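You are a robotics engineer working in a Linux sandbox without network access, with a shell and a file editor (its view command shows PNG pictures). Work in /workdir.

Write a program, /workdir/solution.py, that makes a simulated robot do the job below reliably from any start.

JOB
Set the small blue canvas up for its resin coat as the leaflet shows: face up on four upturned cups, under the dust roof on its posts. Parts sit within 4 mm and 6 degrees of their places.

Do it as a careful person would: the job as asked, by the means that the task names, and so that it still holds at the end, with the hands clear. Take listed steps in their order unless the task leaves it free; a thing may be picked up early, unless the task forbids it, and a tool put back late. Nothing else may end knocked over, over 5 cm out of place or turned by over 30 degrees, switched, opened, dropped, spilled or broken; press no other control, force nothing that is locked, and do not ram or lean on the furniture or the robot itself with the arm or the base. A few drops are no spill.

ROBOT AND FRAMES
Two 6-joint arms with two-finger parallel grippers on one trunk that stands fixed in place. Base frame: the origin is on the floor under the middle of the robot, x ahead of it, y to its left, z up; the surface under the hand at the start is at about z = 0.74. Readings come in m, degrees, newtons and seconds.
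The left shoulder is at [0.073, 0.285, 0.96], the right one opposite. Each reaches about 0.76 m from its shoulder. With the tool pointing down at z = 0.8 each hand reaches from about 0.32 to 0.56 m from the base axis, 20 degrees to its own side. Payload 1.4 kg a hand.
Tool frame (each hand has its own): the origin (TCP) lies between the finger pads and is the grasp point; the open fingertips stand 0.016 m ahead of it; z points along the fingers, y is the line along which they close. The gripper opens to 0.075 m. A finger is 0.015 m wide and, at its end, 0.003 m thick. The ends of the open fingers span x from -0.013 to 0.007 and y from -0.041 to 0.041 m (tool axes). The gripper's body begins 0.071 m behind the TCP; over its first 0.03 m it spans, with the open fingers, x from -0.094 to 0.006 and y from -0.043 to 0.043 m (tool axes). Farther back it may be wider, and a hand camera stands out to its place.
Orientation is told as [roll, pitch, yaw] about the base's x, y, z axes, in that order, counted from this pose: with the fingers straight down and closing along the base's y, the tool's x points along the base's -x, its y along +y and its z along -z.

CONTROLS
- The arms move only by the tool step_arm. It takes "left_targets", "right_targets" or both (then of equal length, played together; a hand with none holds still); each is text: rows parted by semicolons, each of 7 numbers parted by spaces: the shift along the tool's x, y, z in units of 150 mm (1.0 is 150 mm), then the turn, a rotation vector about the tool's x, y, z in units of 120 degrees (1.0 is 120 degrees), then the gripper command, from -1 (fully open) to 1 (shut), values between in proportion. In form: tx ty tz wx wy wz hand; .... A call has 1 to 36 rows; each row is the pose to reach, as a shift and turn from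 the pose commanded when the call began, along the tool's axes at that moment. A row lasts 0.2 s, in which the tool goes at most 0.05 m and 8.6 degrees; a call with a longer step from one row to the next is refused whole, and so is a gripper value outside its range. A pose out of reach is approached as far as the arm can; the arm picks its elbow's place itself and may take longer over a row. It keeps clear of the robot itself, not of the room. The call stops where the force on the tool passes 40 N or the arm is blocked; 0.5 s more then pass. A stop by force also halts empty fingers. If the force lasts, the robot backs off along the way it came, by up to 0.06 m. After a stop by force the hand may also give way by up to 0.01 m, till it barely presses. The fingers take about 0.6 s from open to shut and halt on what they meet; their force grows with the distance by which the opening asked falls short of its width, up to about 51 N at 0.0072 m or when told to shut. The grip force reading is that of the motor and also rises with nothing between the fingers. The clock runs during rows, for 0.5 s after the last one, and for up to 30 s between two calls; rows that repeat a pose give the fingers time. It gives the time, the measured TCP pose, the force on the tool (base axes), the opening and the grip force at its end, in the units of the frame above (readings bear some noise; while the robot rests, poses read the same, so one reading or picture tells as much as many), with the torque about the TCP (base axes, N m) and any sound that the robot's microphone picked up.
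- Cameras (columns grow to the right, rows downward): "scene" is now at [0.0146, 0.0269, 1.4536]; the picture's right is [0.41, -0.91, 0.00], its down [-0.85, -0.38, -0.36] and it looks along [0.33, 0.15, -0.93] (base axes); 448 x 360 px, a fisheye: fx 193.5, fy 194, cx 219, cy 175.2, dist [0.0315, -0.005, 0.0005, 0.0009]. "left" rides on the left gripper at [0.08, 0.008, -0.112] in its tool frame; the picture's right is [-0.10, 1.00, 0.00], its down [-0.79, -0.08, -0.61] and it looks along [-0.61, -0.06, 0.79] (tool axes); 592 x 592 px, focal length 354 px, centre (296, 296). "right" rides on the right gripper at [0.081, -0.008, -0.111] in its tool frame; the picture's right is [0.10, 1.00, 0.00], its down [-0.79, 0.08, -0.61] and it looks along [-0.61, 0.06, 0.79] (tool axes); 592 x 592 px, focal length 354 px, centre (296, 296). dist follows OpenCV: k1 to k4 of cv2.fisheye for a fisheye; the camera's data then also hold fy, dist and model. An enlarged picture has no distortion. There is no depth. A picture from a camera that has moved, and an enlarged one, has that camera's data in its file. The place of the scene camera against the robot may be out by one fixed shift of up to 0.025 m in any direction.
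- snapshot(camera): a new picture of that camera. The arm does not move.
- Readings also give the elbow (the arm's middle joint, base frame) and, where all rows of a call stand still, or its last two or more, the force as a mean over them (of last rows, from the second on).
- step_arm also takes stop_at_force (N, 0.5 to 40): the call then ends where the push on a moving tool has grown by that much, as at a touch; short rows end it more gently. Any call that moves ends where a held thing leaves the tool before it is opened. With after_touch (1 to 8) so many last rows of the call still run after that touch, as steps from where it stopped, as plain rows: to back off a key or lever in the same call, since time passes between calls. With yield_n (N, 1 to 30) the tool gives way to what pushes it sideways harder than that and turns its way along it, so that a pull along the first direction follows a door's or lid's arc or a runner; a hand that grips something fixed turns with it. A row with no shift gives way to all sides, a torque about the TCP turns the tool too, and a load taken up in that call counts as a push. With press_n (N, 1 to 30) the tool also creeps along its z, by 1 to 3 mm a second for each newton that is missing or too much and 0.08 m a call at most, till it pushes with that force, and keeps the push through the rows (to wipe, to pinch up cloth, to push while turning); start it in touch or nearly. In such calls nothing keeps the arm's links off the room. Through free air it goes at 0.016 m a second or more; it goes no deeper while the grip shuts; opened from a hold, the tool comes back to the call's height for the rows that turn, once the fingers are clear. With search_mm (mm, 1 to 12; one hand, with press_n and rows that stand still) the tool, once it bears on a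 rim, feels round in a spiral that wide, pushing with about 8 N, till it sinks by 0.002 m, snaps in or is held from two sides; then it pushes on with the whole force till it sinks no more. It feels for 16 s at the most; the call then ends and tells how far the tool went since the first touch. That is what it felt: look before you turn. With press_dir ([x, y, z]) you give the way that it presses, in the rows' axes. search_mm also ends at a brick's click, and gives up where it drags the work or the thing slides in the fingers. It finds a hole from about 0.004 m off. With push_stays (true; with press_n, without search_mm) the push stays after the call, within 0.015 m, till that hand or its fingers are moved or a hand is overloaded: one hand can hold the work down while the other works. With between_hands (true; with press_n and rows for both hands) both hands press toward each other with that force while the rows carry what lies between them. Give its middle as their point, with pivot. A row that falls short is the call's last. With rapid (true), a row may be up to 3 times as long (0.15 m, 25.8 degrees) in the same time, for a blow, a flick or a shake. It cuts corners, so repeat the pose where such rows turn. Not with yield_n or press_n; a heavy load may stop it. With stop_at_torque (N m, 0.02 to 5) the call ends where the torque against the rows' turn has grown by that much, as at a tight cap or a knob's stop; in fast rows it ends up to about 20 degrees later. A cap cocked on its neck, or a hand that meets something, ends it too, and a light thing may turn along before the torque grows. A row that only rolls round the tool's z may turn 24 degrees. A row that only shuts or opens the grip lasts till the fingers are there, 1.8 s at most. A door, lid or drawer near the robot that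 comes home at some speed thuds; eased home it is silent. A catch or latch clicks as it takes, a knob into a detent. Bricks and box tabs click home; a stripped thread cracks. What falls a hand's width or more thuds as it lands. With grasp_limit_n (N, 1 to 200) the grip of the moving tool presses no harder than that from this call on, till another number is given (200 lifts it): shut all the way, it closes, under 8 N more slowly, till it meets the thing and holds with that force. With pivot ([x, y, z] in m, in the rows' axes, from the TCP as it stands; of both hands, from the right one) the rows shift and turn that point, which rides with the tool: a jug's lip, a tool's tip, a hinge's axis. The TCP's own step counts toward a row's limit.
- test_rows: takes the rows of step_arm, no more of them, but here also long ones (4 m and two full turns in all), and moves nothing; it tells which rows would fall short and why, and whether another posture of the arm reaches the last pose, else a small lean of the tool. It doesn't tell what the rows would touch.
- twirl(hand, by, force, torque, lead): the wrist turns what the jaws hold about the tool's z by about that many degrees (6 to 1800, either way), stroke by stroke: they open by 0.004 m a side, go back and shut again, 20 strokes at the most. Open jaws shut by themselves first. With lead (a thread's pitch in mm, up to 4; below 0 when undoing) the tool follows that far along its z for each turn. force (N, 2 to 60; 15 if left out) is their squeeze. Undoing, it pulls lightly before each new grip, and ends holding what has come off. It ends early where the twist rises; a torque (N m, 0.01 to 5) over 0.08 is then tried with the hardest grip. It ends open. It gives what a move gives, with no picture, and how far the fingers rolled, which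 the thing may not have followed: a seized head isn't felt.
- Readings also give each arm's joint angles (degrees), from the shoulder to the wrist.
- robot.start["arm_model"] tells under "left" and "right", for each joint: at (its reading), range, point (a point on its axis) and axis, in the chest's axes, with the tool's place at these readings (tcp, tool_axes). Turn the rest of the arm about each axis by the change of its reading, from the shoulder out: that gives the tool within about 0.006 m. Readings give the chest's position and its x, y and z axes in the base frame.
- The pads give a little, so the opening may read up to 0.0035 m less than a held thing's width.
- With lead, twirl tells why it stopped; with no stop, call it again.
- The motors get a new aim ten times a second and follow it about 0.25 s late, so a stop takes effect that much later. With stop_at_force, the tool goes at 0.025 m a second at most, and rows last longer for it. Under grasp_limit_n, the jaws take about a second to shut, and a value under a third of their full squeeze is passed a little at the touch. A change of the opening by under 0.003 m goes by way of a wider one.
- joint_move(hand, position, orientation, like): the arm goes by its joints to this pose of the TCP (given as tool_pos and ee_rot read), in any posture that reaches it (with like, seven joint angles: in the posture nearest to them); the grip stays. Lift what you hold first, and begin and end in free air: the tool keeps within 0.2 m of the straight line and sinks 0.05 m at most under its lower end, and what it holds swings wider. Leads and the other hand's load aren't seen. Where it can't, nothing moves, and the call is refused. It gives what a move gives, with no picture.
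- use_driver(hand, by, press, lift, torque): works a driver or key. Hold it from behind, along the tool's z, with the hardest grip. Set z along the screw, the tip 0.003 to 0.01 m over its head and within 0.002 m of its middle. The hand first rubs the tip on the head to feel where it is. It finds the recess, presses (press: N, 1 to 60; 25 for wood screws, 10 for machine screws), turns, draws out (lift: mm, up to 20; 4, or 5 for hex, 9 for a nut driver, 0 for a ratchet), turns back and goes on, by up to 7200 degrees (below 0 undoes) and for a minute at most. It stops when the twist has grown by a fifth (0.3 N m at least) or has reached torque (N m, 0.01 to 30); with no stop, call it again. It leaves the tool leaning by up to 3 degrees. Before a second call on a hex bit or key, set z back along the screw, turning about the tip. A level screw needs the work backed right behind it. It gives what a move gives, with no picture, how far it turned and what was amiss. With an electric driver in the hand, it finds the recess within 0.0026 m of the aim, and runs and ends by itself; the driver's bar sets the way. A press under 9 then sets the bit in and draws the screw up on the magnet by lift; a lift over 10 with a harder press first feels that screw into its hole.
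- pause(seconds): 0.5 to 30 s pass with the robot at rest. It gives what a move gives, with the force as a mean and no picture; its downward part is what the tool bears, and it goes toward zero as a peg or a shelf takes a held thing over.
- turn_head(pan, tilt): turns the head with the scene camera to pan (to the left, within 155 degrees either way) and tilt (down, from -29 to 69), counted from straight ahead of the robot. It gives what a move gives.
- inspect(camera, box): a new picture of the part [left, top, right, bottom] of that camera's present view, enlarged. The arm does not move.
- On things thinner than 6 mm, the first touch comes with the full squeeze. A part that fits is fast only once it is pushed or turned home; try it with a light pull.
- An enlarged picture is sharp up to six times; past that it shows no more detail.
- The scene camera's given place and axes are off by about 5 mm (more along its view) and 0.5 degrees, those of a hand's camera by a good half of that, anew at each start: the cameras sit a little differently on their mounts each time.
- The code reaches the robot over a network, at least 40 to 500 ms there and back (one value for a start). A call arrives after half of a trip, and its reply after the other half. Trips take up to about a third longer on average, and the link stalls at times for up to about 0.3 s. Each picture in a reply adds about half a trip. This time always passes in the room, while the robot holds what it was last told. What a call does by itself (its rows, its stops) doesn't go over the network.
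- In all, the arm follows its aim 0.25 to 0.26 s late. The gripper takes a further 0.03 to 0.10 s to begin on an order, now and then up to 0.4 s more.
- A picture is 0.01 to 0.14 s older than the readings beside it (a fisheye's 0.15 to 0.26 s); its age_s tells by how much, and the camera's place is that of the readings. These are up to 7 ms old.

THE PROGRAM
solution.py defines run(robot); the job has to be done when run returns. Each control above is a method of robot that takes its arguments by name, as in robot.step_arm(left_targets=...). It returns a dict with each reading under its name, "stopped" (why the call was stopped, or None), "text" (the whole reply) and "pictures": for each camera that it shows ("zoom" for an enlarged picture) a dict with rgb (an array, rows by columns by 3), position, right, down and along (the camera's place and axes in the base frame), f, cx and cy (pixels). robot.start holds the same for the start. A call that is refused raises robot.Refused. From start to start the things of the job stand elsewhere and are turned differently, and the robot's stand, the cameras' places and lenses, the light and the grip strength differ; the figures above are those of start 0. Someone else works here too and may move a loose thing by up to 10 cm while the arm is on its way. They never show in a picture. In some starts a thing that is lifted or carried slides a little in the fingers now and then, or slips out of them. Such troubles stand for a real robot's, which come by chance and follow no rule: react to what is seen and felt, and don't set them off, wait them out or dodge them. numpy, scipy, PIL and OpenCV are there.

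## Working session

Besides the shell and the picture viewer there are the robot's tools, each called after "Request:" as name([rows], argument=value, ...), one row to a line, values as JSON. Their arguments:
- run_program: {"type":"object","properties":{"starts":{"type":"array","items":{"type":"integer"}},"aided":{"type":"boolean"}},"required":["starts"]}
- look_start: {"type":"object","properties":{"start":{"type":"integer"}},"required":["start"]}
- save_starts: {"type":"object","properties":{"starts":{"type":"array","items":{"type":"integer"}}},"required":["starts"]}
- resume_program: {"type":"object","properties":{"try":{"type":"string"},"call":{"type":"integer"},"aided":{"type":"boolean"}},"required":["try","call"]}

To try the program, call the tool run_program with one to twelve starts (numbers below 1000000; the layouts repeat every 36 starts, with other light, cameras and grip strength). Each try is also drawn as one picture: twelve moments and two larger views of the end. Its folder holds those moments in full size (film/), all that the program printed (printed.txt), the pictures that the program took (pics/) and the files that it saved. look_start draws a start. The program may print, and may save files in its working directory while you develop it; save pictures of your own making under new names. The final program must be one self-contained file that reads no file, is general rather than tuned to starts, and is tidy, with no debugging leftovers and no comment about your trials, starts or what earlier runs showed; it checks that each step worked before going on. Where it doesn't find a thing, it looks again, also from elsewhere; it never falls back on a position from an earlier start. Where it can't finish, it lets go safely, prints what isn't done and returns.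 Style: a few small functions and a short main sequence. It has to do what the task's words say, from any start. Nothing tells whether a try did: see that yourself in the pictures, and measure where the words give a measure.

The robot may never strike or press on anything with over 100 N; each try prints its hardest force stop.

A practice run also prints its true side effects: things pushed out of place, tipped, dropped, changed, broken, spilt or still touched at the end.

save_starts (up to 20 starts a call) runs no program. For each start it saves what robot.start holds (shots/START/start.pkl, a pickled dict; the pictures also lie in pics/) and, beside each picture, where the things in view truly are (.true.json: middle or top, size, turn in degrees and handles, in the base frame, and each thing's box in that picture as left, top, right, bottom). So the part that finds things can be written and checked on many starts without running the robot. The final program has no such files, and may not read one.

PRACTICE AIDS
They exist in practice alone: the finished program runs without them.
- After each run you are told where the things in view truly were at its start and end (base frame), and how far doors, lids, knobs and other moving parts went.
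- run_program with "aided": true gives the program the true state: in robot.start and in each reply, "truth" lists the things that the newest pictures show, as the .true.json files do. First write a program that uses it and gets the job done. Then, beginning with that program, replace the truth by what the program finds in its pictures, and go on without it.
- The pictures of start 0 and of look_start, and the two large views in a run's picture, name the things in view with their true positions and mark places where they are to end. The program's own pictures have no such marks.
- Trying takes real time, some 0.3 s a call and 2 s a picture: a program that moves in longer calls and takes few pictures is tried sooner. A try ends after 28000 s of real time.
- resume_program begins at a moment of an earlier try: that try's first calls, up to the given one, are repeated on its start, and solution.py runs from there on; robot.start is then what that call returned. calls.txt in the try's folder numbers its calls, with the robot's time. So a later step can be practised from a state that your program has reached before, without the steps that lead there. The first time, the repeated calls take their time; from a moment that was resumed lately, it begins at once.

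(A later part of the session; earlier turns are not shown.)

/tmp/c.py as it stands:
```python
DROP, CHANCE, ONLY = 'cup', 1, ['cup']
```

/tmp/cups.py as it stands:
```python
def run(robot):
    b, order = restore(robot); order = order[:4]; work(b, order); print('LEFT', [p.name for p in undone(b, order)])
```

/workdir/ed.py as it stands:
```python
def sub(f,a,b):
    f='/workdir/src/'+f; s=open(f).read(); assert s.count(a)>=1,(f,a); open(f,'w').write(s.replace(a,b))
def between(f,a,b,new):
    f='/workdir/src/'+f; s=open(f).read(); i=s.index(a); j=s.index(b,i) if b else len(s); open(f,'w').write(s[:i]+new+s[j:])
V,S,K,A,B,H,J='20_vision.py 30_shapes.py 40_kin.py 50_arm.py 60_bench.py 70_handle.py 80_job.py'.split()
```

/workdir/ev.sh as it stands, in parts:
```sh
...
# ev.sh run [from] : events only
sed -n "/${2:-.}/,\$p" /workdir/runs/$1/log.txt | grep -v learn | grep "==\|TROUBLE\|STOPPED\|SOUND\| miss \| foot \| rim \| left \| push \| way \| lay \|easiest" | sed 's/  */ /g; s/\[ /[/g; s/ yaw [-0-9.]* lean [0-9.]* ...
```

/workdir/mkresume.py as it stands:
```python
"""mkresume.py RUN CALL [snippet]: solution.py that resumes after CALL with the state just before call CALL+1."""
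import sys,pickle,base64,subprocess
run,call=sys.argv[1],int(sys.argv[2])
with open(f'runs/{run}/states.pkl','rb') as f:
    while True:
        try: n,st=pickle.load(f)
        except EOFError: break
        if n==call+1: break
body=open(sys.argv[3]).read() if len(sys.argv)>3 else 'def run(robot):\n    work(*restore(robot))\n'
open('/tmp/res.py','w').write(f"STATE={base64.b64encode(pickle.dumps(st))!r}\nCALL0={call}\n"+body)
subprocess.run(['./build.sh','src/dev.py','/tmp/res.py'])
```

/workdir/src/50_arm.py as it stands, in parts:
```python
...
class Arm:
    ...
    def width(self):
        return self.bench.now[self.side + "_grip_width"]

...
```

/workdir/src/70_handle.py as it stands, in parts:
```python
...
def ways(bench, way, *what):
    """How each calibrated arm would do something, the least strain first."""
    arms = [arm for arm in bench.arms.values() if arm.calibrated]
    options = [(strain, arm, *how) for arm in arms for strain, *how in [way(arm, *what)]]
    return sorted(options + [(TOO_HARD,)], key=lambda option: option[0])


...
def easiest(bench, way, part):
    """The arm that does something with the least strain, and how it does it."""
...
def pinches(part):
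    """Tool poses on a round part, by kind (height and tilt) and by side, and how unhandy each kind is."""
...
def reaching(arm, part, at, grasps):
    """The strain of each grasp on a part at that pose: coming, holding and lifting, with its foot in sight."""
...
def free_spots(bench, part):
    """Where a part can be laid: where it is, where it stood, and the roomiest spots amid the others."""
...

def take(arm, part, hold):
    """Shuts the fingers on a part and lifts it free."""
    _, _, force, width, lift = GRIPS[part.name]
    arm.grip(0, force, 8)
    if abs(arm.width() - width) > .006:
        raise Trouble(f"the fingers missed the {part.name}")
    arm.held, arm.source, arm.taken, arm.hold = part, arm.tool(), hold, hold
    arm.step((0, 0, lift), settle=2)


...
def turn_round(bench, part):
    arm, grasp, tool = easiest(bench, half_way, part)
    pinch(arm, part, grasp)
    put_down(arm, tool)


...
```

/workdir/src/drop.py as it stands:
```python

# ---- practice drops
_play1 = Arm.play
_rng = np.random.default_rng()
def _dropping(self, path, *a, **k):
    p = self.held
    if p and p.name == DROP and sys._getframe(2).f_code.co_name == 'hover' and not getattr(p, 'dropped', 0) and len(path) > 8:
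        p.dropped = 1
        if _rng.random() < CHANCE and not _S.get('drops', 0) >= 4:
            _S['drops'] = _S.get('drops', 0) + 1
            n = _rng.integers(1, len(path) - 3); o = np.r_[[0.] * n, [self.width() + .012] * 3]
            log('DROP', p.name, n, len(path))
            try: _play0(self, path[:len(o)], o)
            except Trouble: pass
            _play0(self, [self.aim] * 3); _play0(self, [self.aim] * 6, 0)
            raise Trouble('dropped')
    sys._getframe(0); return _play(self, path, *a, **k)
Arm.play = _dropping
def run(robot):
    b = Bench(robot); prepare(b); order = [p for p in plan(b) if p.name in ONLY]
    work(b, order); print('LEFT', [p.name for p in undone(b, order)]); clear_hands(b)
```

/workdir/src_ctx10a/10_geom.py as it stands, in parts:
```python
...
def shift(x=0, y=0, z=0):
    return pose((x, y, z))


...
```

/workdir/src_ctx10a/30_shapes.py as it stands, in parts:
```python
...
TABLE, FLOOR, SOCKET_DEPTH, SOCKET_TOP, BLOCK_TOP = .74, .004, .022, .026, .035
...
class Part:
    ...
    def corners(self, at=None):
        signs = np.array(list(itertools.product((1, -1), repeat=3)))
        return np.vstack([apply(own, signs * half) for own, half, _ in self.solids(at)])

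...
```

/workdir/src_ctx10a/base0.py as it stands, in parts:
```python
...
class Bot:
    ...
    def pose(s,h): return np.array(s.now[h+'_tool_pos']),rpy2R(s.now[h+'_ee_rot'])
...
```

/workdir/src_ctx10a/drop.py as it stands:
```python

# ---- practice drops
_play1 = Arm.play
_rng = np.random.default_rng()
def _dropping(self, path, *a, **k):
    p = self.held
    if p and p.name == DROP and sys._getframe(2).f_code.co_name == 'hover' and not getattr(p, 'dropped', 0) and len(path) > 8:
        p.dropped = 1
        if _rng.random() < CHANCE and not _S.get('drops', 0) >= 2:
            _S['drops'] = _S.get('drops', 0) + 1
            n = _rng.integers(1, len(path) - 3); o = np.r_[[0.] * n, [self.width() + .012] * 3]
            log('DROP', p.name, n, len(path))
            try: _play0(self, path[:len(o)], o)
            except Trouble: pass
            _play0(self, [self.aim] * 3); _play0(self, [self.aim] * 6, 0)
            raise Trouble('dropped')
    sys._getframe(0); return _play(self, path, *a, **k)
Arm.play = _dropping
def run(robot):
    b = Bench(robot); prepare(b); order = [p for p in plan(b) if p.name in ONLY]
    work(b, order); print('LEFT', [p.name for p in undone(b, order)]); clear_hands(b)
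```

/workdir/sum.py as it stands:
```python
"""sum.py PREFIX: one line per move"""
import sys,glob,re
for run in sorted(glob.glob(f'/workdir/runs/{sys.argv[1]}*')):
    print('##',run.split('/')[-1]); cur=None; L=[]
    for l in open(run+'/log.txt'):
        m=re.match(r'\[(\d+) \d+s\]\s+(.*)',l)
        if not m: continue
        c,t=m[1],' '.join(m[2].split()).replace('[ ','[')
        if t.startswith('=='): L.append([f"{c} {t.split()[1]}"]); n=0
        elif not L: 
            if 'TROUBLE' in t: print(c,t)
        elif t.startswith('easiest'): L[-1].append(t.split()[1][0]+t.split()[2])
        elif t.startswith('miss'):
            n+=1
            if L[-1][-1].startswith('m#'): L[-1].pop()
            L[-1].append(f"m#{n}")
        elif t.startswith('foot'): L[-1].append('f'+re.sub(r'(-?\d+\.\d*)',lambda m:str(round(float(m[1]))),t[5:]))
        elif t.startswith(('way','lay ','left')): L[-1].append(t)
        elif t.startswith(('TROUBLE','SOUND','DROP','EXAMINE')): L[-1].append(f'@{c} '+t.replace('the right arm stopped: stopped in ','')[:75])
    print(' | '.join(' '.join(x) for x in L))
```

Request:
run_program(starts=[180,183,186,189,192,195], aided=true)

```text
start 180: the program ran to its end; ended at 876 s after 378 calls; force stops 0; side effects: none; picture: runs/052_start180/film.png
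truly, at the start (base frame, m): drip tray middle [0.41, 0.006, 0.753], turned -89.0 degrees; riser cup middle [0.324, -0.191, 0.762], turned 137.0 degrees; riser cup middle [0.315, -0.303, 0.762], turned -92.0 degrees; riser cup middle [0.263, -0.378, 0.762], turned -162.0 degrees; riser cup middle [0.342, -0.423, 0.762], turned -107.0 degrees; small blue canvas middle [0.471, -0.265, 0.784], turned -90.0 degrees; roof post middle [0.41, -0.383, 0.804], turned -90.0 degrees; roof post middle [0.454, -0.383, 0.804], turned -90.0 degrees; roof post middle [0.498, -0.383, 0.804], turned -90.0 degrees; roof post middle [0.542, -0.383, 0.804], turned -90.0 degrees; dust roof middle [0.394, 0.288, 0.766], turned 80.0 degrees; post holder middle [0.476, -0.383, 0.753], turned -90.0 degrees; yellow t-shirt middle [0.443, -0.631, 0.766], its own corners (two of the hem, then the upper outer ends) [[0.461, -0.639, 0.741], [0.427, -0.58, 0.741], [0.405, -0.544, 0.745], [0.509, -0.704, 0.741]], the middle of its top edge [0.443, -0.516, 0.741], 24% lying open; coating leaflet middle [0.657, 0.048, 0.873], turned -85.0 degrees
truly, at the end (base frame, m): drip tray middle [0.411, 0.006, 0.753], turned -89.0 degrees; riser cup middle [0.361, 0.055, 0.766], turned -76.0 degrees; riser cup middle [0.361, -0.046, 0.766], turned -108.0 degrees; small blue canvas middle [0.471, -0.265, 0.784], turned -90.0 degrees; roof post middle [0.411, -0.383, 0.804], turned -90.0 degrees; roof post middle [0.455, -0.383, 0.804], turned -90.0 degrees; roof post middle [0.499, -0.383, 0.804], turned -90.0 degrees; roof post middle [0.543, -0.383, 0.804], turned -90.0 degrees; dust roof middle [0.394, 0.288, 0.766], turned 80.0 degrees; yellow t-shirt middle [0.439, -0.615, 0.762], its own corners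 (two of the hem, then the upper outer ends) [[0.459, -0.628, 0.741], [0.417, -0.572, 0.741], [0.391, -0.537, 0.744], [0.512, -0.698, 0.741]], the middle of its top edge [0.429, -0.485, 0.742], 25% lying open; red tape gun middle [0.445, 0.539, 0.769], turned 10.0 degrees; brown carton back bottom flap middle [0.322, 0.815, 0.751], turned to 0.0 degrees (shut 90.0, open 0.0); post holder middle [0.477, -0.383, 0.753], turned -90.0 degrees
truly, parts that move: brown carton back bottom flap turns from 90 (shut) to 0 (open) degrees: 0 at the start, 0 to 0 on the way, 0 at the end; brown carton right bottom flap turns from 90 (shut) to 0 (open) degrees: -0 at the start, -0 to -0 on the way, -0 at the end; brown carton right wall turns from 90 (shut) to 0 (open) degrees: 2 at the start, 2 to 2 on the way, 2 at the end
Trouble: dropped
Trouble: dropped
Trouble: dropped
Trouble: the cup is not where it was
Trouble: dropped
LEFT []

start 183: the program ran to its end; ended at 640 s after 318 calls; force stops 0; side effects: none; picture: runs/052_start183/film.png
truly, at the start (base frame, m): drip tray middle [0.504, -0.033, 0.753], turned -82.0 degrees; riser cup middle [0.323, -0.139, 0.762], turned -155.0 degrees; riser cup middle [0.34, -0.244, 0.762], turned -108.0 degrees; riser cup middle [0.404, -0.378, 0.762], turned 8.0 degrees; riser cup middle [0.419, -0.217, 0.762], turned 5.0 degrees; small blue canvas middle [0.571, -0.257, 0.784], turned -88.0 degrees; roof post middle [0.532, -0.374, 0.804], turned -90.0 degrees; roof post middle [0.576, -0.374, 0.804], turned -90.0 degrees; roof post middle [0.62, -0.375, 0.804], turned -90.0 degrees; dust roof middle [0.472, 0.279, 0.766], turned -172.0 degrees; canvas block middle [0.571, -0.257, 0.757], turned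 -88.0 degrees; post holder middle [0.554, -0.374, 0.753], turned -90.0 degrees
truly, at the end (base frame, m): drip tray middle [0.504, -0.033, 0.753], turned -82.0 degrees; riser cup middle [0.461, -0.089, 0.766], turned -94.0 degrees; riser cup middle [0.546, 0.024, 0.766], turned -4.0 degrees; small blue canvas middle [0.571, -0.257, 0.784], turned -88.0 degrees; roof post middle [0.488, -0.374, 0.804], turned -90.0 degrees; roof post middle [0.532, -0.374, 0.804], turned -90.0 degrees; roof post middle [0.576, -0.374, 0.804], turned -90.0 degrees; roof post middle [0.62, -0.375, 0.804], turned -90.0 degrees; dust roof middle [0.472, 0.279, 0.766], turned -172.0 degrees; yellow t-shirt middle [0.493, -0.631, 0.766], its own corners (two of the hem, then the upper outer ends) [[0.511, -0.639, 0.741], [0.477, -0.581, 0.741], [0.455, -0.544, 0.745], [0.559, -0.704, 0.741]], the middle of its top edge [0.492, -0.516, 0.741], 24% lying open; brown carton back bottom flap middle [0.372, 0.815, 0.751], turned to 0.0 degrees (shut 90.0, open 0.0)
truly, parts that move: brown carton right bottom flap turns from 90 (shut) to 0 (open) degrees: -0 at the start, -0 to -0 on the way, -0 at the end; brown carton back bottom flap turns from 90 (shut) to 0 (open) degrees: 0 at the start, 0 to 0 on the way, 0 at the end
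Trouble: dropped
Trouble: the cup is not where it was
Trouble: dropped
Trouble: dropped
Trouble: dropped
LEFT []

start 186: the program ran to its end; ended at 755 s after 354 calls; force stops 0; side effects: none; picture: runs/052_start186/film.png
truly, at the start (base frame, m): drip tray middle [0.507, -0.016, 0.753], turned 90.0 degrees; riser cup middle [0.343, -0.385, 0.762], turned 150.0 degrees; riser cup middle [0.356, -0.273, 0.762], turned -87.0 degrees; riser cup middle [0.335, -0.151, 0.762], turned -80.0 degrees; small blue canvas middle [0.556, -0.245, 0.784], turned -90.0 degrees; roof post middle [0.47, -0.367, 0.804], turned -95.0 degrees; roof post middle [0.514, -0.372, 0.804], turned -95.0 degrees; roof post middle [0.558, -0.376, 0.804], turned -95.0 degrees; roof post middle [0.601, -0.38, 0.804], turned -95.0 degrees; dust roof middle [0.478, 0.296, 0.766], turned -82.0 degrees; yellow t-shirt middle [0.493, -0.631, 0.766], its own corners (two of the hem, then the upper outer ends) [[0.511, -0.639, 0.741], [0.477, -0.581, 0.741], [0.455, -0.544, 0.745], [0.559, -0.704, 0.741]], the middle of its top edge [0.492, -0.516, 0.741], 24% lying open; post holder middle [0.536, -0.374, 0.753], turned -95.0 degrees; canvas block middle [0.556, -0.245, 0.757], turned -90.0 degrees
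truly, at the end (base frame, m): drip tray middle [0.507, -0.016, 0.753], turned 90.0 degrees; riser cup middle [0.457, 0.034, 0.766], turned -164.0 degrees; riser cup middle [0.457, -0.066, 0.766], turned -100.0 degrees; riser cup middle [0.558, 0.034, 0.766], turned 114.0 degrees; riser cup middle [0.558, -0.067, 0.766], turned -90.0 degrees; small blue canvas middle [0.557, -0.242, 0.784], turned -93.0 degrees; roof post middle [0.47, -0.368, 0.804], turned -95.0 degrees; roof post middle [0.514, -0.372, 0.804], turned -95.0 degrees; roof post middle [0.558, -0.376, 0.804], turned -95.0 degrees; roof post middle [0.601, -0.38, 0.804], turned -95.0 degrees; dust roof middle [0.478, 0.296, 0.766], turned -82.0 degrees; yellow t-shirt middle [0.493, -0.631, 0.766], its own corners (two of the hem, then the upper outer ends) [[0.511, -0.639, 0.741], [0.477, -0.581, 0.741], [0.455, -0.544, 0.745], [0.559, -0.704, 0.741]], the middle of its top edge [0.492, -0.516, 0.741], 24% lying open; brown carton back bottom flap middle [0.372, 0.815, 0.751], turned to 0.0 degrees (shut 90.0, open 0.0)
truly, parts that move: brown carton back bottom flap turns from 90 (shut) to 0 (open) degrees: 0 at the start, 0 to 0 on the way, 0 at the end; brown carton right bottom flap turns from 90 (shut) to 0 (open) degrees: -0 at the start, -0 to -0 on the way, -0 at the end
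Trouble: dropped
Trouble: dropped
Trouble: dropped
Trouble: dropped
LEFT []

start 189: the program ran to its end; ended at 731 s after 337 calls; force stops 0; side effects: none; picture: runs/052_start189/film.png
truly, at the start (base frame, m): drip tray middle [0.416, 0.063, 0.753], turned -88.0 degrees; riser cup middle [0.276, -0.121, 0.762], turned 163.0 degrees; riser cup middle [0.324, -0.33, 0.762], turned 13.0 degrees; riser cup middle [0.351, -0.155, 0.762], turned 178.0 degrees; small blue canvas middle [0.492, -0.204, 0.784], turned -88.0 degrees; roof post middle [0.442, -0.34, 0.804], turned -85.0 degrees; roof post middle [0.485, -0.336, 0.804], turned -85.0 degrees; roof post middle [0.529, -0.332, 0.804], turned -85.0 degrees; roof post middle [0.573, -0.328, 0.804], turned -85.0 degrees; dust roof middle [0.436, 0.33, 0.766], turned -90.0 degrees; yellow t-shirt middle [0.443, -0.581, 0.766], its own corners (two of the hem, then the upper outer ends) [[0.461, -0.589, 0.741], [0.427, -0.531, 0.741], [0.405, -0.494, 0.745], [0.509, -0.654, 0.741]], the middle of its top edge [0.442, -0.466, 0.741], 24% lying open; coating leaflet middle [0.661, 0.128, 0.873], turned -92.0 degrees; post holder middle [0.507, -0.334, 0.753], turned -85.0 degrees; canvas block middle [0.492, -0.204, 0.757], turned -88.0 degrees
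truly, at the end (base frame, m): drip tray middle [0.417, 0.063, 0.753], turned -88.0 degrees; riser cup middle [0.469, 0.014, 0.766], turned -159.0 degrees; riser cup middle [0.365, 0.111, 0.766], turned 131.0 degrees; riser cup middle [0.367, 0.012, 0.766], turned 89.0 degrees; riser cup middle [0.466, 0.115, 0.766], turned -160.0 degrees; small blue canvas middle [0.492, -0.204, 0.784], turned -88.0 degrees; roof post middle [0.442, -0.34, 0.804], turned -85.0 degrees; roof post middle [0.485, -0.336, 0.804], turned -85.0 degrees; roof post middle [0.529, -0.332, 0.804], turned -85.0 degrees; roof post middle [0.573, -0.328, 0.804], turned -85.0 degrees; dust roof middle [0.436, 0.33, 0.766], turned -90.0 degrees; yellow t-shirt middle [0.443, -0.581, 0.766], its own corners (two of the hem, then the upper outer ends) [[0.461, -0.589, 0.741], [0.427, -0.531, 0.741], [0.405, -0.494, 0.745], [0.509, -0.654, 0.741]], the middle of its top edge [0.442, -0.466, 0.741], 24% lying open; red tape gun middle [0.445, 0.589, 0.769], turned 10.0 degrees
truly, parts that move: brown carton right bottom flap turns from 90 (shut) to 0 (open) degrees: -0 at the start, -0 to -0 on the way, -0 at the end; brown carton back bottom flap turns from 90 (shut) to 0 (open) degrees: 0 at the start, 0 to 0 on the way, 0 at the end
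Trouble: dropped
Trouble: dropped
Trouble: dropped
Trouble: dropped
LEFT []

start 192: the program ran to its end; ended at 336 s after 185 calls; force stops 0; side effects: none; picture: runs/052_start192/film.png
truly, at the start (base frame, m): drip tray middle [0.409, -0.043, 0.753], turned -93.0 degrees; riser cup middle [0.241, -0.126, 0.762], turned 69.0 degrees; riser cup middle [0.238, -0.265, 0.762], turned 51.0 degrees; riser cup middle [0.262, -0.425, 0.762], turned -40.0 degrees; riser cup middle [0.33, -0.287, 0.762], turned -25.0 degrees; small blue canvas middle [0.459, -0.3, 0.784], turned -90.0 degrees; roof post middle [0.366, -0.443, 0.804], turned -86.0 degrees; roof post middle [0.41, -0.44, 0.804], turned -86.0 degrees; roof post middle [0.454, -0.437, 0.804], turned -86.0 degrees; roof post middle [0.498, -0.434, 0.804], turned -86.0 degrees; dust roof middle [0.394, 0.234, 0.766], turned 6.0 degrees; yellow t-shirt middle [0.393, -0.681, 0.766], its own corners (two of the hem, then the upper outer ends) [[0.411, -0.689, 0.741], [0.377, -0.63, 0.741], [0.355, -0.594, 0.745], [0.459, -0.754, 0.741]], the middle of its top edge [0.393, -0.566, 0.741], 24% lying open; post holder middle [0.432, -0.438, 0.753], turned -86.0 degrees; coating leaflet middle [0.644, 0.004, 0.873], turned -89.0 degrees; canvas block middle [0.459, -0.3, 0.757], turned -90.0 degrees
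truly, at the end (base frame, m): drip tray middle [0.409, -0.043, 0.753], turned -93.0 degrees; riser cup middle [0.241, -0.126, 0.762], turned 69.0 degrees; riser cup middle [0.238, -0.265, 0.762], turned 51.0 degrees; riser cup middle [0.262, -0.425, 0.762], turned -40.0 degrees; riser cup middle [0.462, -0.198, 0.762], turned 28.0 degrees; small blue canvas middle [0.459, -0.3, 0.784], turned -90.0 degrees; roof post middle [0.366, -0.443, 0.804], turned -86.0 degrees; roof post middle [0.41, -0.44, 0.804], turned -86.0 degrees; roof post middle [0.454, -0.437, 0.804], turned -86.0 degrees; roof post middle [0.498, -0.434, 0.804], turned -86.0 degrees; dust roof middle [0.394, 0.234, 0.766], turned 6.0 degrees; brown carton back bottom flap middle [0.272, 0.765, 0.751], turned to 0.0 degrees (shut 90.0, open 0.0); yellow t-shirt middle [0.393, -0.681, 0.766], its own corners (two of the hem, then the upper outer ends) [[0.411, -0.689, 0.741], [0.377, -0.63, 0.741], [0.355, -0.594, 0.745], [0.459, -0.754, 0.741]], the middle of its top edge [0.393, -0.566, 0.741], 24% lying open; red tape gun middle [0.395, 0.489, 0.769], turned 10.0 degrees; post holder middle [0.432, -0.438, 0.753], turned -86.0 degrees; brown carton back wall middle [0.361, 0.765, 0.751], turned to 178.0 degrees (shut 90.0, open 0.0)
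truly, parts that move: brown carton back bottom flap turns from 90 (shut) to 0 (open) degrees: 0 at the start, 0 to 0 on the way, 0 at the end; brown carton back wall turns from 90 (shut) to 0 (open) degrees: 178 at the start, 178 to 178 on the way, 178 at the end; brown carton right bottom flap turns from 90 (shut) to 0 (open) degrees: -0 at the start, -0 to -0 on the way, -0 at the end; brown carton right wall turns from 90 (shut) to 0 (open) degrees: 2 at the start, 2 to 2 on the way, 2 at the end
Trouble: dropped
Trouble: no arm gets at the cup
Trouble: no arm gets at the cup
Trouble: no arm gets at the cup
Trouble: no arm gets at the cup
Trouble: no arm gets at the cup
Trouble: no arm gets at the cup
Trouble: no arm gets at the cup
Trouble: no arm gets at the cup
Trouble: no arm gets at the cup
LEFT ['cup', 'cup', 'cup', 'cup']

start 195: the program ran to its end; ended at 682 s after 311 calls; force stops 0; side effects: none; picture: runs/052_start195/film.png
truly, at the start (base frame, m): drip tray middle [0.452, 0.055, 0.753], turned -89.0 degrees; riser cup middle [0.286, -0.122, 0.762], turned -143.0 degrees; riser cup middle [0.348, -0.231, 0.762], turned -94.0 degrees; riser cup middle [0.306, -0.33, 0.762], turned 172.0 degrees; riser cup middle [0.385, -0.12, 0.762], turned -179.0 degrees; small blue canvas middle [0.524, -0.217, 0.784], turned -88.0 degrees; roof post middle [0.415, -0.344, 0.804], turned -90.0 degrees; roof post middle [0.459, -0.345, 0.804], turned -90.0 degrees; roof post middle [0.503, -0.345, 0.804], turned -90.0 degrees; roof post middle [0.547, -0.345, 0.804], turned -90.0 degrees; dust roof middle [0.441, 0.33, 0.766], turned -89.0 degrees; yellow t-shirt middle [0.443, -0.581, 0.766], its own corners (two of the hem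, then the upper outer ends) [[0.461, -0.589, 0.741], [0.427, -0.531, 0.741], [0.405, -0.494, 0.745], [0.509, -0.654, 0.741]], the middle of its top edge [0.442, -0.466, 0.741], 24% lying open; post holder middle [0.481, -0.345, 0.753], turned -90.0 degrees; canvas block middle [0.524, -0.217, 0.757], turned -88.0 degrees; coating leaflet middle [0.681, 0.122, 0.873], turned -89.0 degrees
truly, at the end (base frame, m): drip tray middle [0.452, 0.056, 0.753], turned -89.0 degrees; riser cup middle [0.401, 0.105, 0.766], turned 70.0 degrees; riser cup middle [0.504, 0.007, 0.766], turned -72.0 degrees; riser cup middle [0.502, 0.107, 0.766], turned -162.0 degrees; small blue canvas middle [0.524, -0.217, 0.784], turned -88.0 degrees; roof post middle [0.415, -0.344, 0.804], turned -90.0 degrees; roof post middle [0.459, -0.345, 0.804], turned -90.0 degrees; roof post middle [0.503, -0.345, 0.804], turned -90.0 degrees; roof post middle [0.547, -0.345, 0.804], turned -90.0 degrees; dust roof middle [0.441, 0.33, 0.766], turned -89.0 degrees; yellow t-shirt middle [0.443, -0.581, 0.766], its own corners (two of the hem, then the upper outer ends) [[0.461, -0.589, 0.741], [0.427, -0.531, 0.741], [0.405, -0.494, 0.745], [0.509, -0.654, 0.741]], the middle of its top edge [0.442, -0.466, 0.741], 24% lying open; red tape gun middle [0.445, 0.589, 0.769], turned 10.0 degrees
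Trouble: dropped
Trouble: dropped
Trouble: dropped
Trouble: dropped
LEFT []
```

```bash
cd /workdir; python3 sum.py 052 | sed 's/@[0-9]* TROUBLE dropped//g; s/@[0-9]* DROP cup [0-9]* [0-9]*/D/g; s/EXAMINE cup/X/g; s/ yaw [-0-9.]*//g; s/\([0-9]\)\.[0-9]* /\1 /g' | cut -c1-1100
```

```text
## 052_start180
41 cup r1 D @49 SOUND ['heard: thud']  | 77 cup @81 X sh 0 [546 -569 760.5] lean 101 T 98 E [3 -6 r28 | 103 cup @107 X sh 0 [358 -407 762.8] lean 96 T 98 E [0 -0 r32 m#1 | 134 cup r0 D @142 SOUND ['heard: thud']  | 166 cup @170 X sh 0 [442 -82 789.1] lean 179 T 180 E [0  r43 | 193 cup @197 X sh 1 [354 -379 764.6] lean 98 T 98 E [-0 -0 r18 m#1 | 223 cup r0 D @231 SOUND ['heard: thud']  | 255 cup @259 X sh 1 [349 -178 740.3] lean 0 T 0 E [-0 0  r0 @261 TROUBLE the cup is not where it was | 283 cup @287 X sh 1 [284 -243 741.5] lean 0 T 0 E [-0 0  r1 m#1 | 313 cup r0 D  | 345 cup @349 X sh 1 [316 -338 739.6] lean 0 T 0 E [0 0 0 r0 m#2
## 052_start183
41 cup r2 D @49 SOUND ['heard: thud']  | 77 cup @81 X sh 0 [447 -110 748.7] lean 10 T 11 E [0 0 l2 m#2 | 110 cup r1 @114 TROUBLE the cup is not where it was | 128 cup @132 X sh 1 [356 -398 739.7] lean 0 T 0 E [0 -0 0 r1 D @140 SOUND ['heard: thud']  | 164 cup @168 X sh 1 [442 -219 740.2] lean 0 T 0 E [0 -0 0 r1 m#1 | 194 cup r1 D  | 226 cup @230 X sh 0 [434 -75 749.3] lean 11 T 12 E [0 -0 r1 m#1 | 256 cup r0 D  | 288 cup @292 X sh 1 [377 -251 739.7] lean 0 T 0 E [1 0 0 r0 m#1
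## 052_start186
41 cup r21 D  | 77 cup @81 X sh 1 [604 -33 751.5] lean 17 T 17 E [-0 0 l2 m#2 | 110 cup r1 D  | 142 cup @146 X sh 0 [535 -93 743.8] lean 0 T 0 E [-0 0 0 r1 m#3 | 178 cup r1 D  | 210 cup r1 D  | 242 cup @246 X sh 0 [459 -322 765.2] lean 98 T 98 E [-1 1 r20 m#1 | 272 cup @276 X sh 0 [517 -69 767.9] lean 97 T 98 E [-0 -0 r15 | 298 cup @302 X sh 1 [363 -297 764.3] lean 98 T 98 E [-0 0 r9 | 324 cup @328 X sh 1 [381 -126 764.5] lean 97 T 98 E [-1 0 r13 m#1
## 052_start189
41 cup l1 D  | 69 cup @73 X sh 0 [407 60 743.7] lean 0 T 0 E [-0 -0 0 l0 m#1 | 99 cup r1 D  | 131 cup @135 X sh 1 [336 -215 739.4] lean 0 T 0 E [1 -0  r1 m#1 | 161 cup l1 D  | 193 cup @197 X sh 1 [269 -115 740.3] lean 0 T 0 E [1 -1 0 l1 m#1 | 223 cup r0 D  | 255 cup @259 X sh 1 [343 -323 764.4] lean 98 T 98 E [3 -1 r10 | 281 cup @285 X sh 1 [274 -269 764.1] lean 97 T 98 E [2 -1 r9 | 307 cup @311 X sh 1 [282 -271 765.1] lean 98 T 98 E [2 -0 r17 m#1
## 052_start192
41 cup r1 D @49 SOUND ['heard: thud']  | 77 cup @81 X sh 1 [456 -208 784.9] lean 179 T 180 E [1  @81 TROUBLE no arm gets at the cup | 89 cup @93 X sh 1 [456 -208 784.9] lean 179 T 180 E [1  @93 TROUBLE no arm gets at the cup | 101 cup @105 X sh 1 [456 -208 784.9] lean 179 T 180 E [1  @105 TROUBLE no arm gets at the cup | 113 cup @117 X sh 1 [456 -208 784.9] lean 179 T 180 E [2 0 @117 TROUBLE no arm gets at the cup | 125 cup @129 X sh 1 [456 -208 784.9] lean 179 T 180 E [1  @129 TROUBLE no arm gets at the cup | 137 cup @141 X sh 1 [456 -208 784.9] lean 179 T 180 E [2 0 @141 TROUBLE no arm gets at the cup | 149 cup @153 X sh 1 [456 -208 784.9] lean 179 T 180 E [2 0 @153 TROUBLE no arm gets at the cup | 161 cup @165 X sh 1 [456 -208 784.9] lean 179 T 180 E [1  @165 TROUBLE no arm gets at the cup | 173 cup @177 X sh 1 [456 -208 784.9] lean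 179 T 180 E [1  @177 TROUBLE no arm gets at the cup
## 052_start195
41 cup l1 D  | 69 cup @73 X sh 0 [479 45 743.9] lean 0 T 0 E [0 0 0 l1 m#1 | 99 cup r1 D  | 131 cup @135 X sh 1 [393 -185 740.6] lean 0 T 0 E [1 -0  r1 m#1 | 161 cup l0 D  | 193 cup @197 X sh 0 [361 -66 765.5] lean 98 T 98 E [0 -1 l8 | 227 cup @231 X sh 0 [323 -129 765.1] lean 98 T 98 E [-0 - l11 m#1 | 257 cup r1 D  | 281 cup @285 X sh 0 [321 -323 739.9] lean 0 T 0 E [1 -0 0 r1 m#1
```

```bash
cd /workdir && python3 - <<'E'
import sys; sys.path.insert(0,'/workdir')
from ed import *
sub(H,'''def take(arm, part, hold):''','''def into_the_open(arm, part):
    """The easiest way to take a fallen part, as it lies, to a roomier spot: strain, grasp, the tool's last pose."""
    grasps, (here, *spots) = pinches(part)[0], free_spots(arm.bench, part)[:3]
    there = shift(*(spots[-1] - here)[:2], TABLE + .002 - part.corners()[:, 2].min()) @ part.at
    strain = reaching(arm, part, part.at, grasps) + reaching(arm, part, there, grasps)
    grasp = grasps[np.unravel_index(strain.argmin(), strain.shape)]
    return strain.min(), grasp, there @ grasp


def take(arm, part, hold):''')
sub(H,'abs(arm.width() - width) > .006','abs(arm.width() - width) > .0075')
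sub(H,'''    arm, grasp, tool = easiest(bench, half_way, part)
''','''    arm, grasp, tool = ways(bench, half_way, part)[0][1:] or easiest(bench, into_the_open, part)
''')
E
python3 mkresume.py 052_start192 77 /tmp/cups.py
```

```text
(no output)
```

Request:
resume_program(try="052_start192", call=77, aided=true)

```text
start 192: the program ran to its end; ended at 582 s after 199 calls; force stops 0; side effects: none; picture: runs/053_start192/film.png
truly, at the start (base frame, m): drip tray middle [0.409, -0.043, 0.753], turned -93.0 degrees; riser cup middle [0.241, -0.126, 0.762], turned 69.0 degrees; riser cup middle [0.238, -0.265, 0.762], turned 51.0 degrees; riser cup middle [0.262, -0.425, 0.762], turned -40.0 degrees; riser cup middle [0.33, -0.287, 0.762], turned -25.0 degrees; small blue canvas middle [0.459, -0.3, 0.784], turned -90.0 degrees; roof post middle [0.366, -0.443, 0.804], turned -86.0 degrees; roof post middle [0.41, -0.44, 0.804], turned -86.0 degrees; roof post middle [0.454, -0.437, 0.804], turned -86.0 degrees; roof post middle [0.498, -0.434, 0.804], turned -86.0 degrees; dust roof middle [0.394, 0.234, 0.766], turned 6.0 degrees; yellow t-shirt middle [0.393, -0.681, 0.766], its own corners (two of the hem, then the upper outer ends) [[0.411, -0.689, 0.741], [0.377, -0.63, 0.741], [0.355, -0.594, 0.745], [0.459, -0.754, 0.741]], the middle of its top edge [0.393, -0.566, 0.741], 24% lying open; post holder middle [0.432, -0.438, 0.753], turned -86.0 degrees; coating leaflet middle [0.644, 0.004, 0.873], turned -89.0 degrees; canvas block middle [0.459, -0.3, 0.757], turned -90.0 degrees
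truly, at the end (base frame, m): drip tray middle [0.409, -0.043, 0.753], turned -93.0 degrees; riser cup middle [0.456, -0.096, 0.766], turned -44.0 degrees; riser cup middle [0.356, -0.09, 0.766], turned 47.0 degrees; riser cup middle [0.362, 0.01, 0.766], turned 65.0 degrees; riser cup middle [0.462, 0.003, 0.766], turned 128.0 degrees; small blue canvas middle [0.46, -0.301, 0.784], turned -89.0 degrees; roof post middle [0.366, -0.443, 0.804], turned -86.0 degrees; roof post middle [0.41, -0.44, 0.804], turned -86.0 degrees; roof post middle [0.454, -0.437, 0.804], turned -86.0 degrees; roof post middle [0.498, -0.434, 0.804], turned -86.0 degrees; dust roof middle [0.394, 0.234, 0.766], turned 6.0 degrees; brown carton right bottom flap middle [0.276, 0.73, 0.744], turned to -0.0 degrees (shut 90.0, open 0.0); brown carton back bottom flap middle [0.272, 0.765, 0.751], turned to 0.0 degrees (shut 90.0, open 0.0); yellow t-shirt middle [0.393, -0.681, 0.766], its own corners (two of the hem, then the upper outer ends) [[0.411, -0.689, 0.741], [0.377, -0.63, 0.741], [0.355, -0.594, 0.745], [0.459, -0.754, 0.741]], the middle of its top edge [0.393, -0.566, 0.741], 24% lying open; red tape gun middle [0.395, 0.489, 0.769], turned 10.0 degrees; post holder middle [0.432, -0.438, 0.753], turned -86.0 degrees
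truly, parts that move: brown carton back bottom flap turns from 90 (shut) to 0 (open) degrees: 0 at the start, 0 to 0 on the way, 0 at the end; brown carton back wall turns from 90 (shut) to 0 (open) degrees: 178 at the start, 178 to 178 on the way, 178 at the end; brown carton right bottom flap turns from 90 (shut) to 0 (open) degrees: -0 at the start, -0 to -0 on the way, -0 at the end; brown carton right wall turns from 90 (shut) to 0 (open) degrees: 2 at the start, 2 to 2 on the way, 2 at the end
LEFT []
```

```bash
cd /workdir && cat > ds.sh <<'E'
#!/bin/bash
# ds.sh PREFIX: short summary of drop tests
python3 sum.py $1 | sed 's/@[0-9]* TROUBLE dropped//g; s/@[0-9]* SOUND \[[^]]*\]//g; s/@[0-9]* DROP [a-z]* [0-9]* [0-9]*/D/g; s/@[0-9]* EXAMINE [a-z]* sh \([01]\)\./X \1_/g; s/ yaw [-0-9.]*//g; s/\([0-9]\)\.[0-9]*/\1/g; s/  */ /g; s/TROUBLE/T:/g' | cut -c1-${W:-1000}
E
chmod +x ds.sh; sed -i 's/\[:75\]/[:100]/' sum.py; ./ds.sh 053
```

```text
## 053_start192
81 cup X 1_00 [456 -208 784] lean 179 T 180 E [1 0 0] r19 | 107 cup X 0_98 [607 -423 783] lean 179 T 180 E [4 -1 -1] | 133 cup X 0_96 [322 -219 765] lean 99 T 98 E [1 0 0] | 159 cup X 1_00 [309 -371 764] lean 98 T 98 E [1 -0 -0] r35 m#2 | 192 cup r1 m#1 | 220 cup r0 m#1 | 248 cup r0 m#1
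```

```bash
cd /workdir && echo "DROP, CHANCE, ONLY = 'post', .7, ['cup', 'canvas', 'post']" > /tmp/c.py; ./build.sh src/dev.py src/drop.py /tmp/c.py
```

```text
(no output)
```

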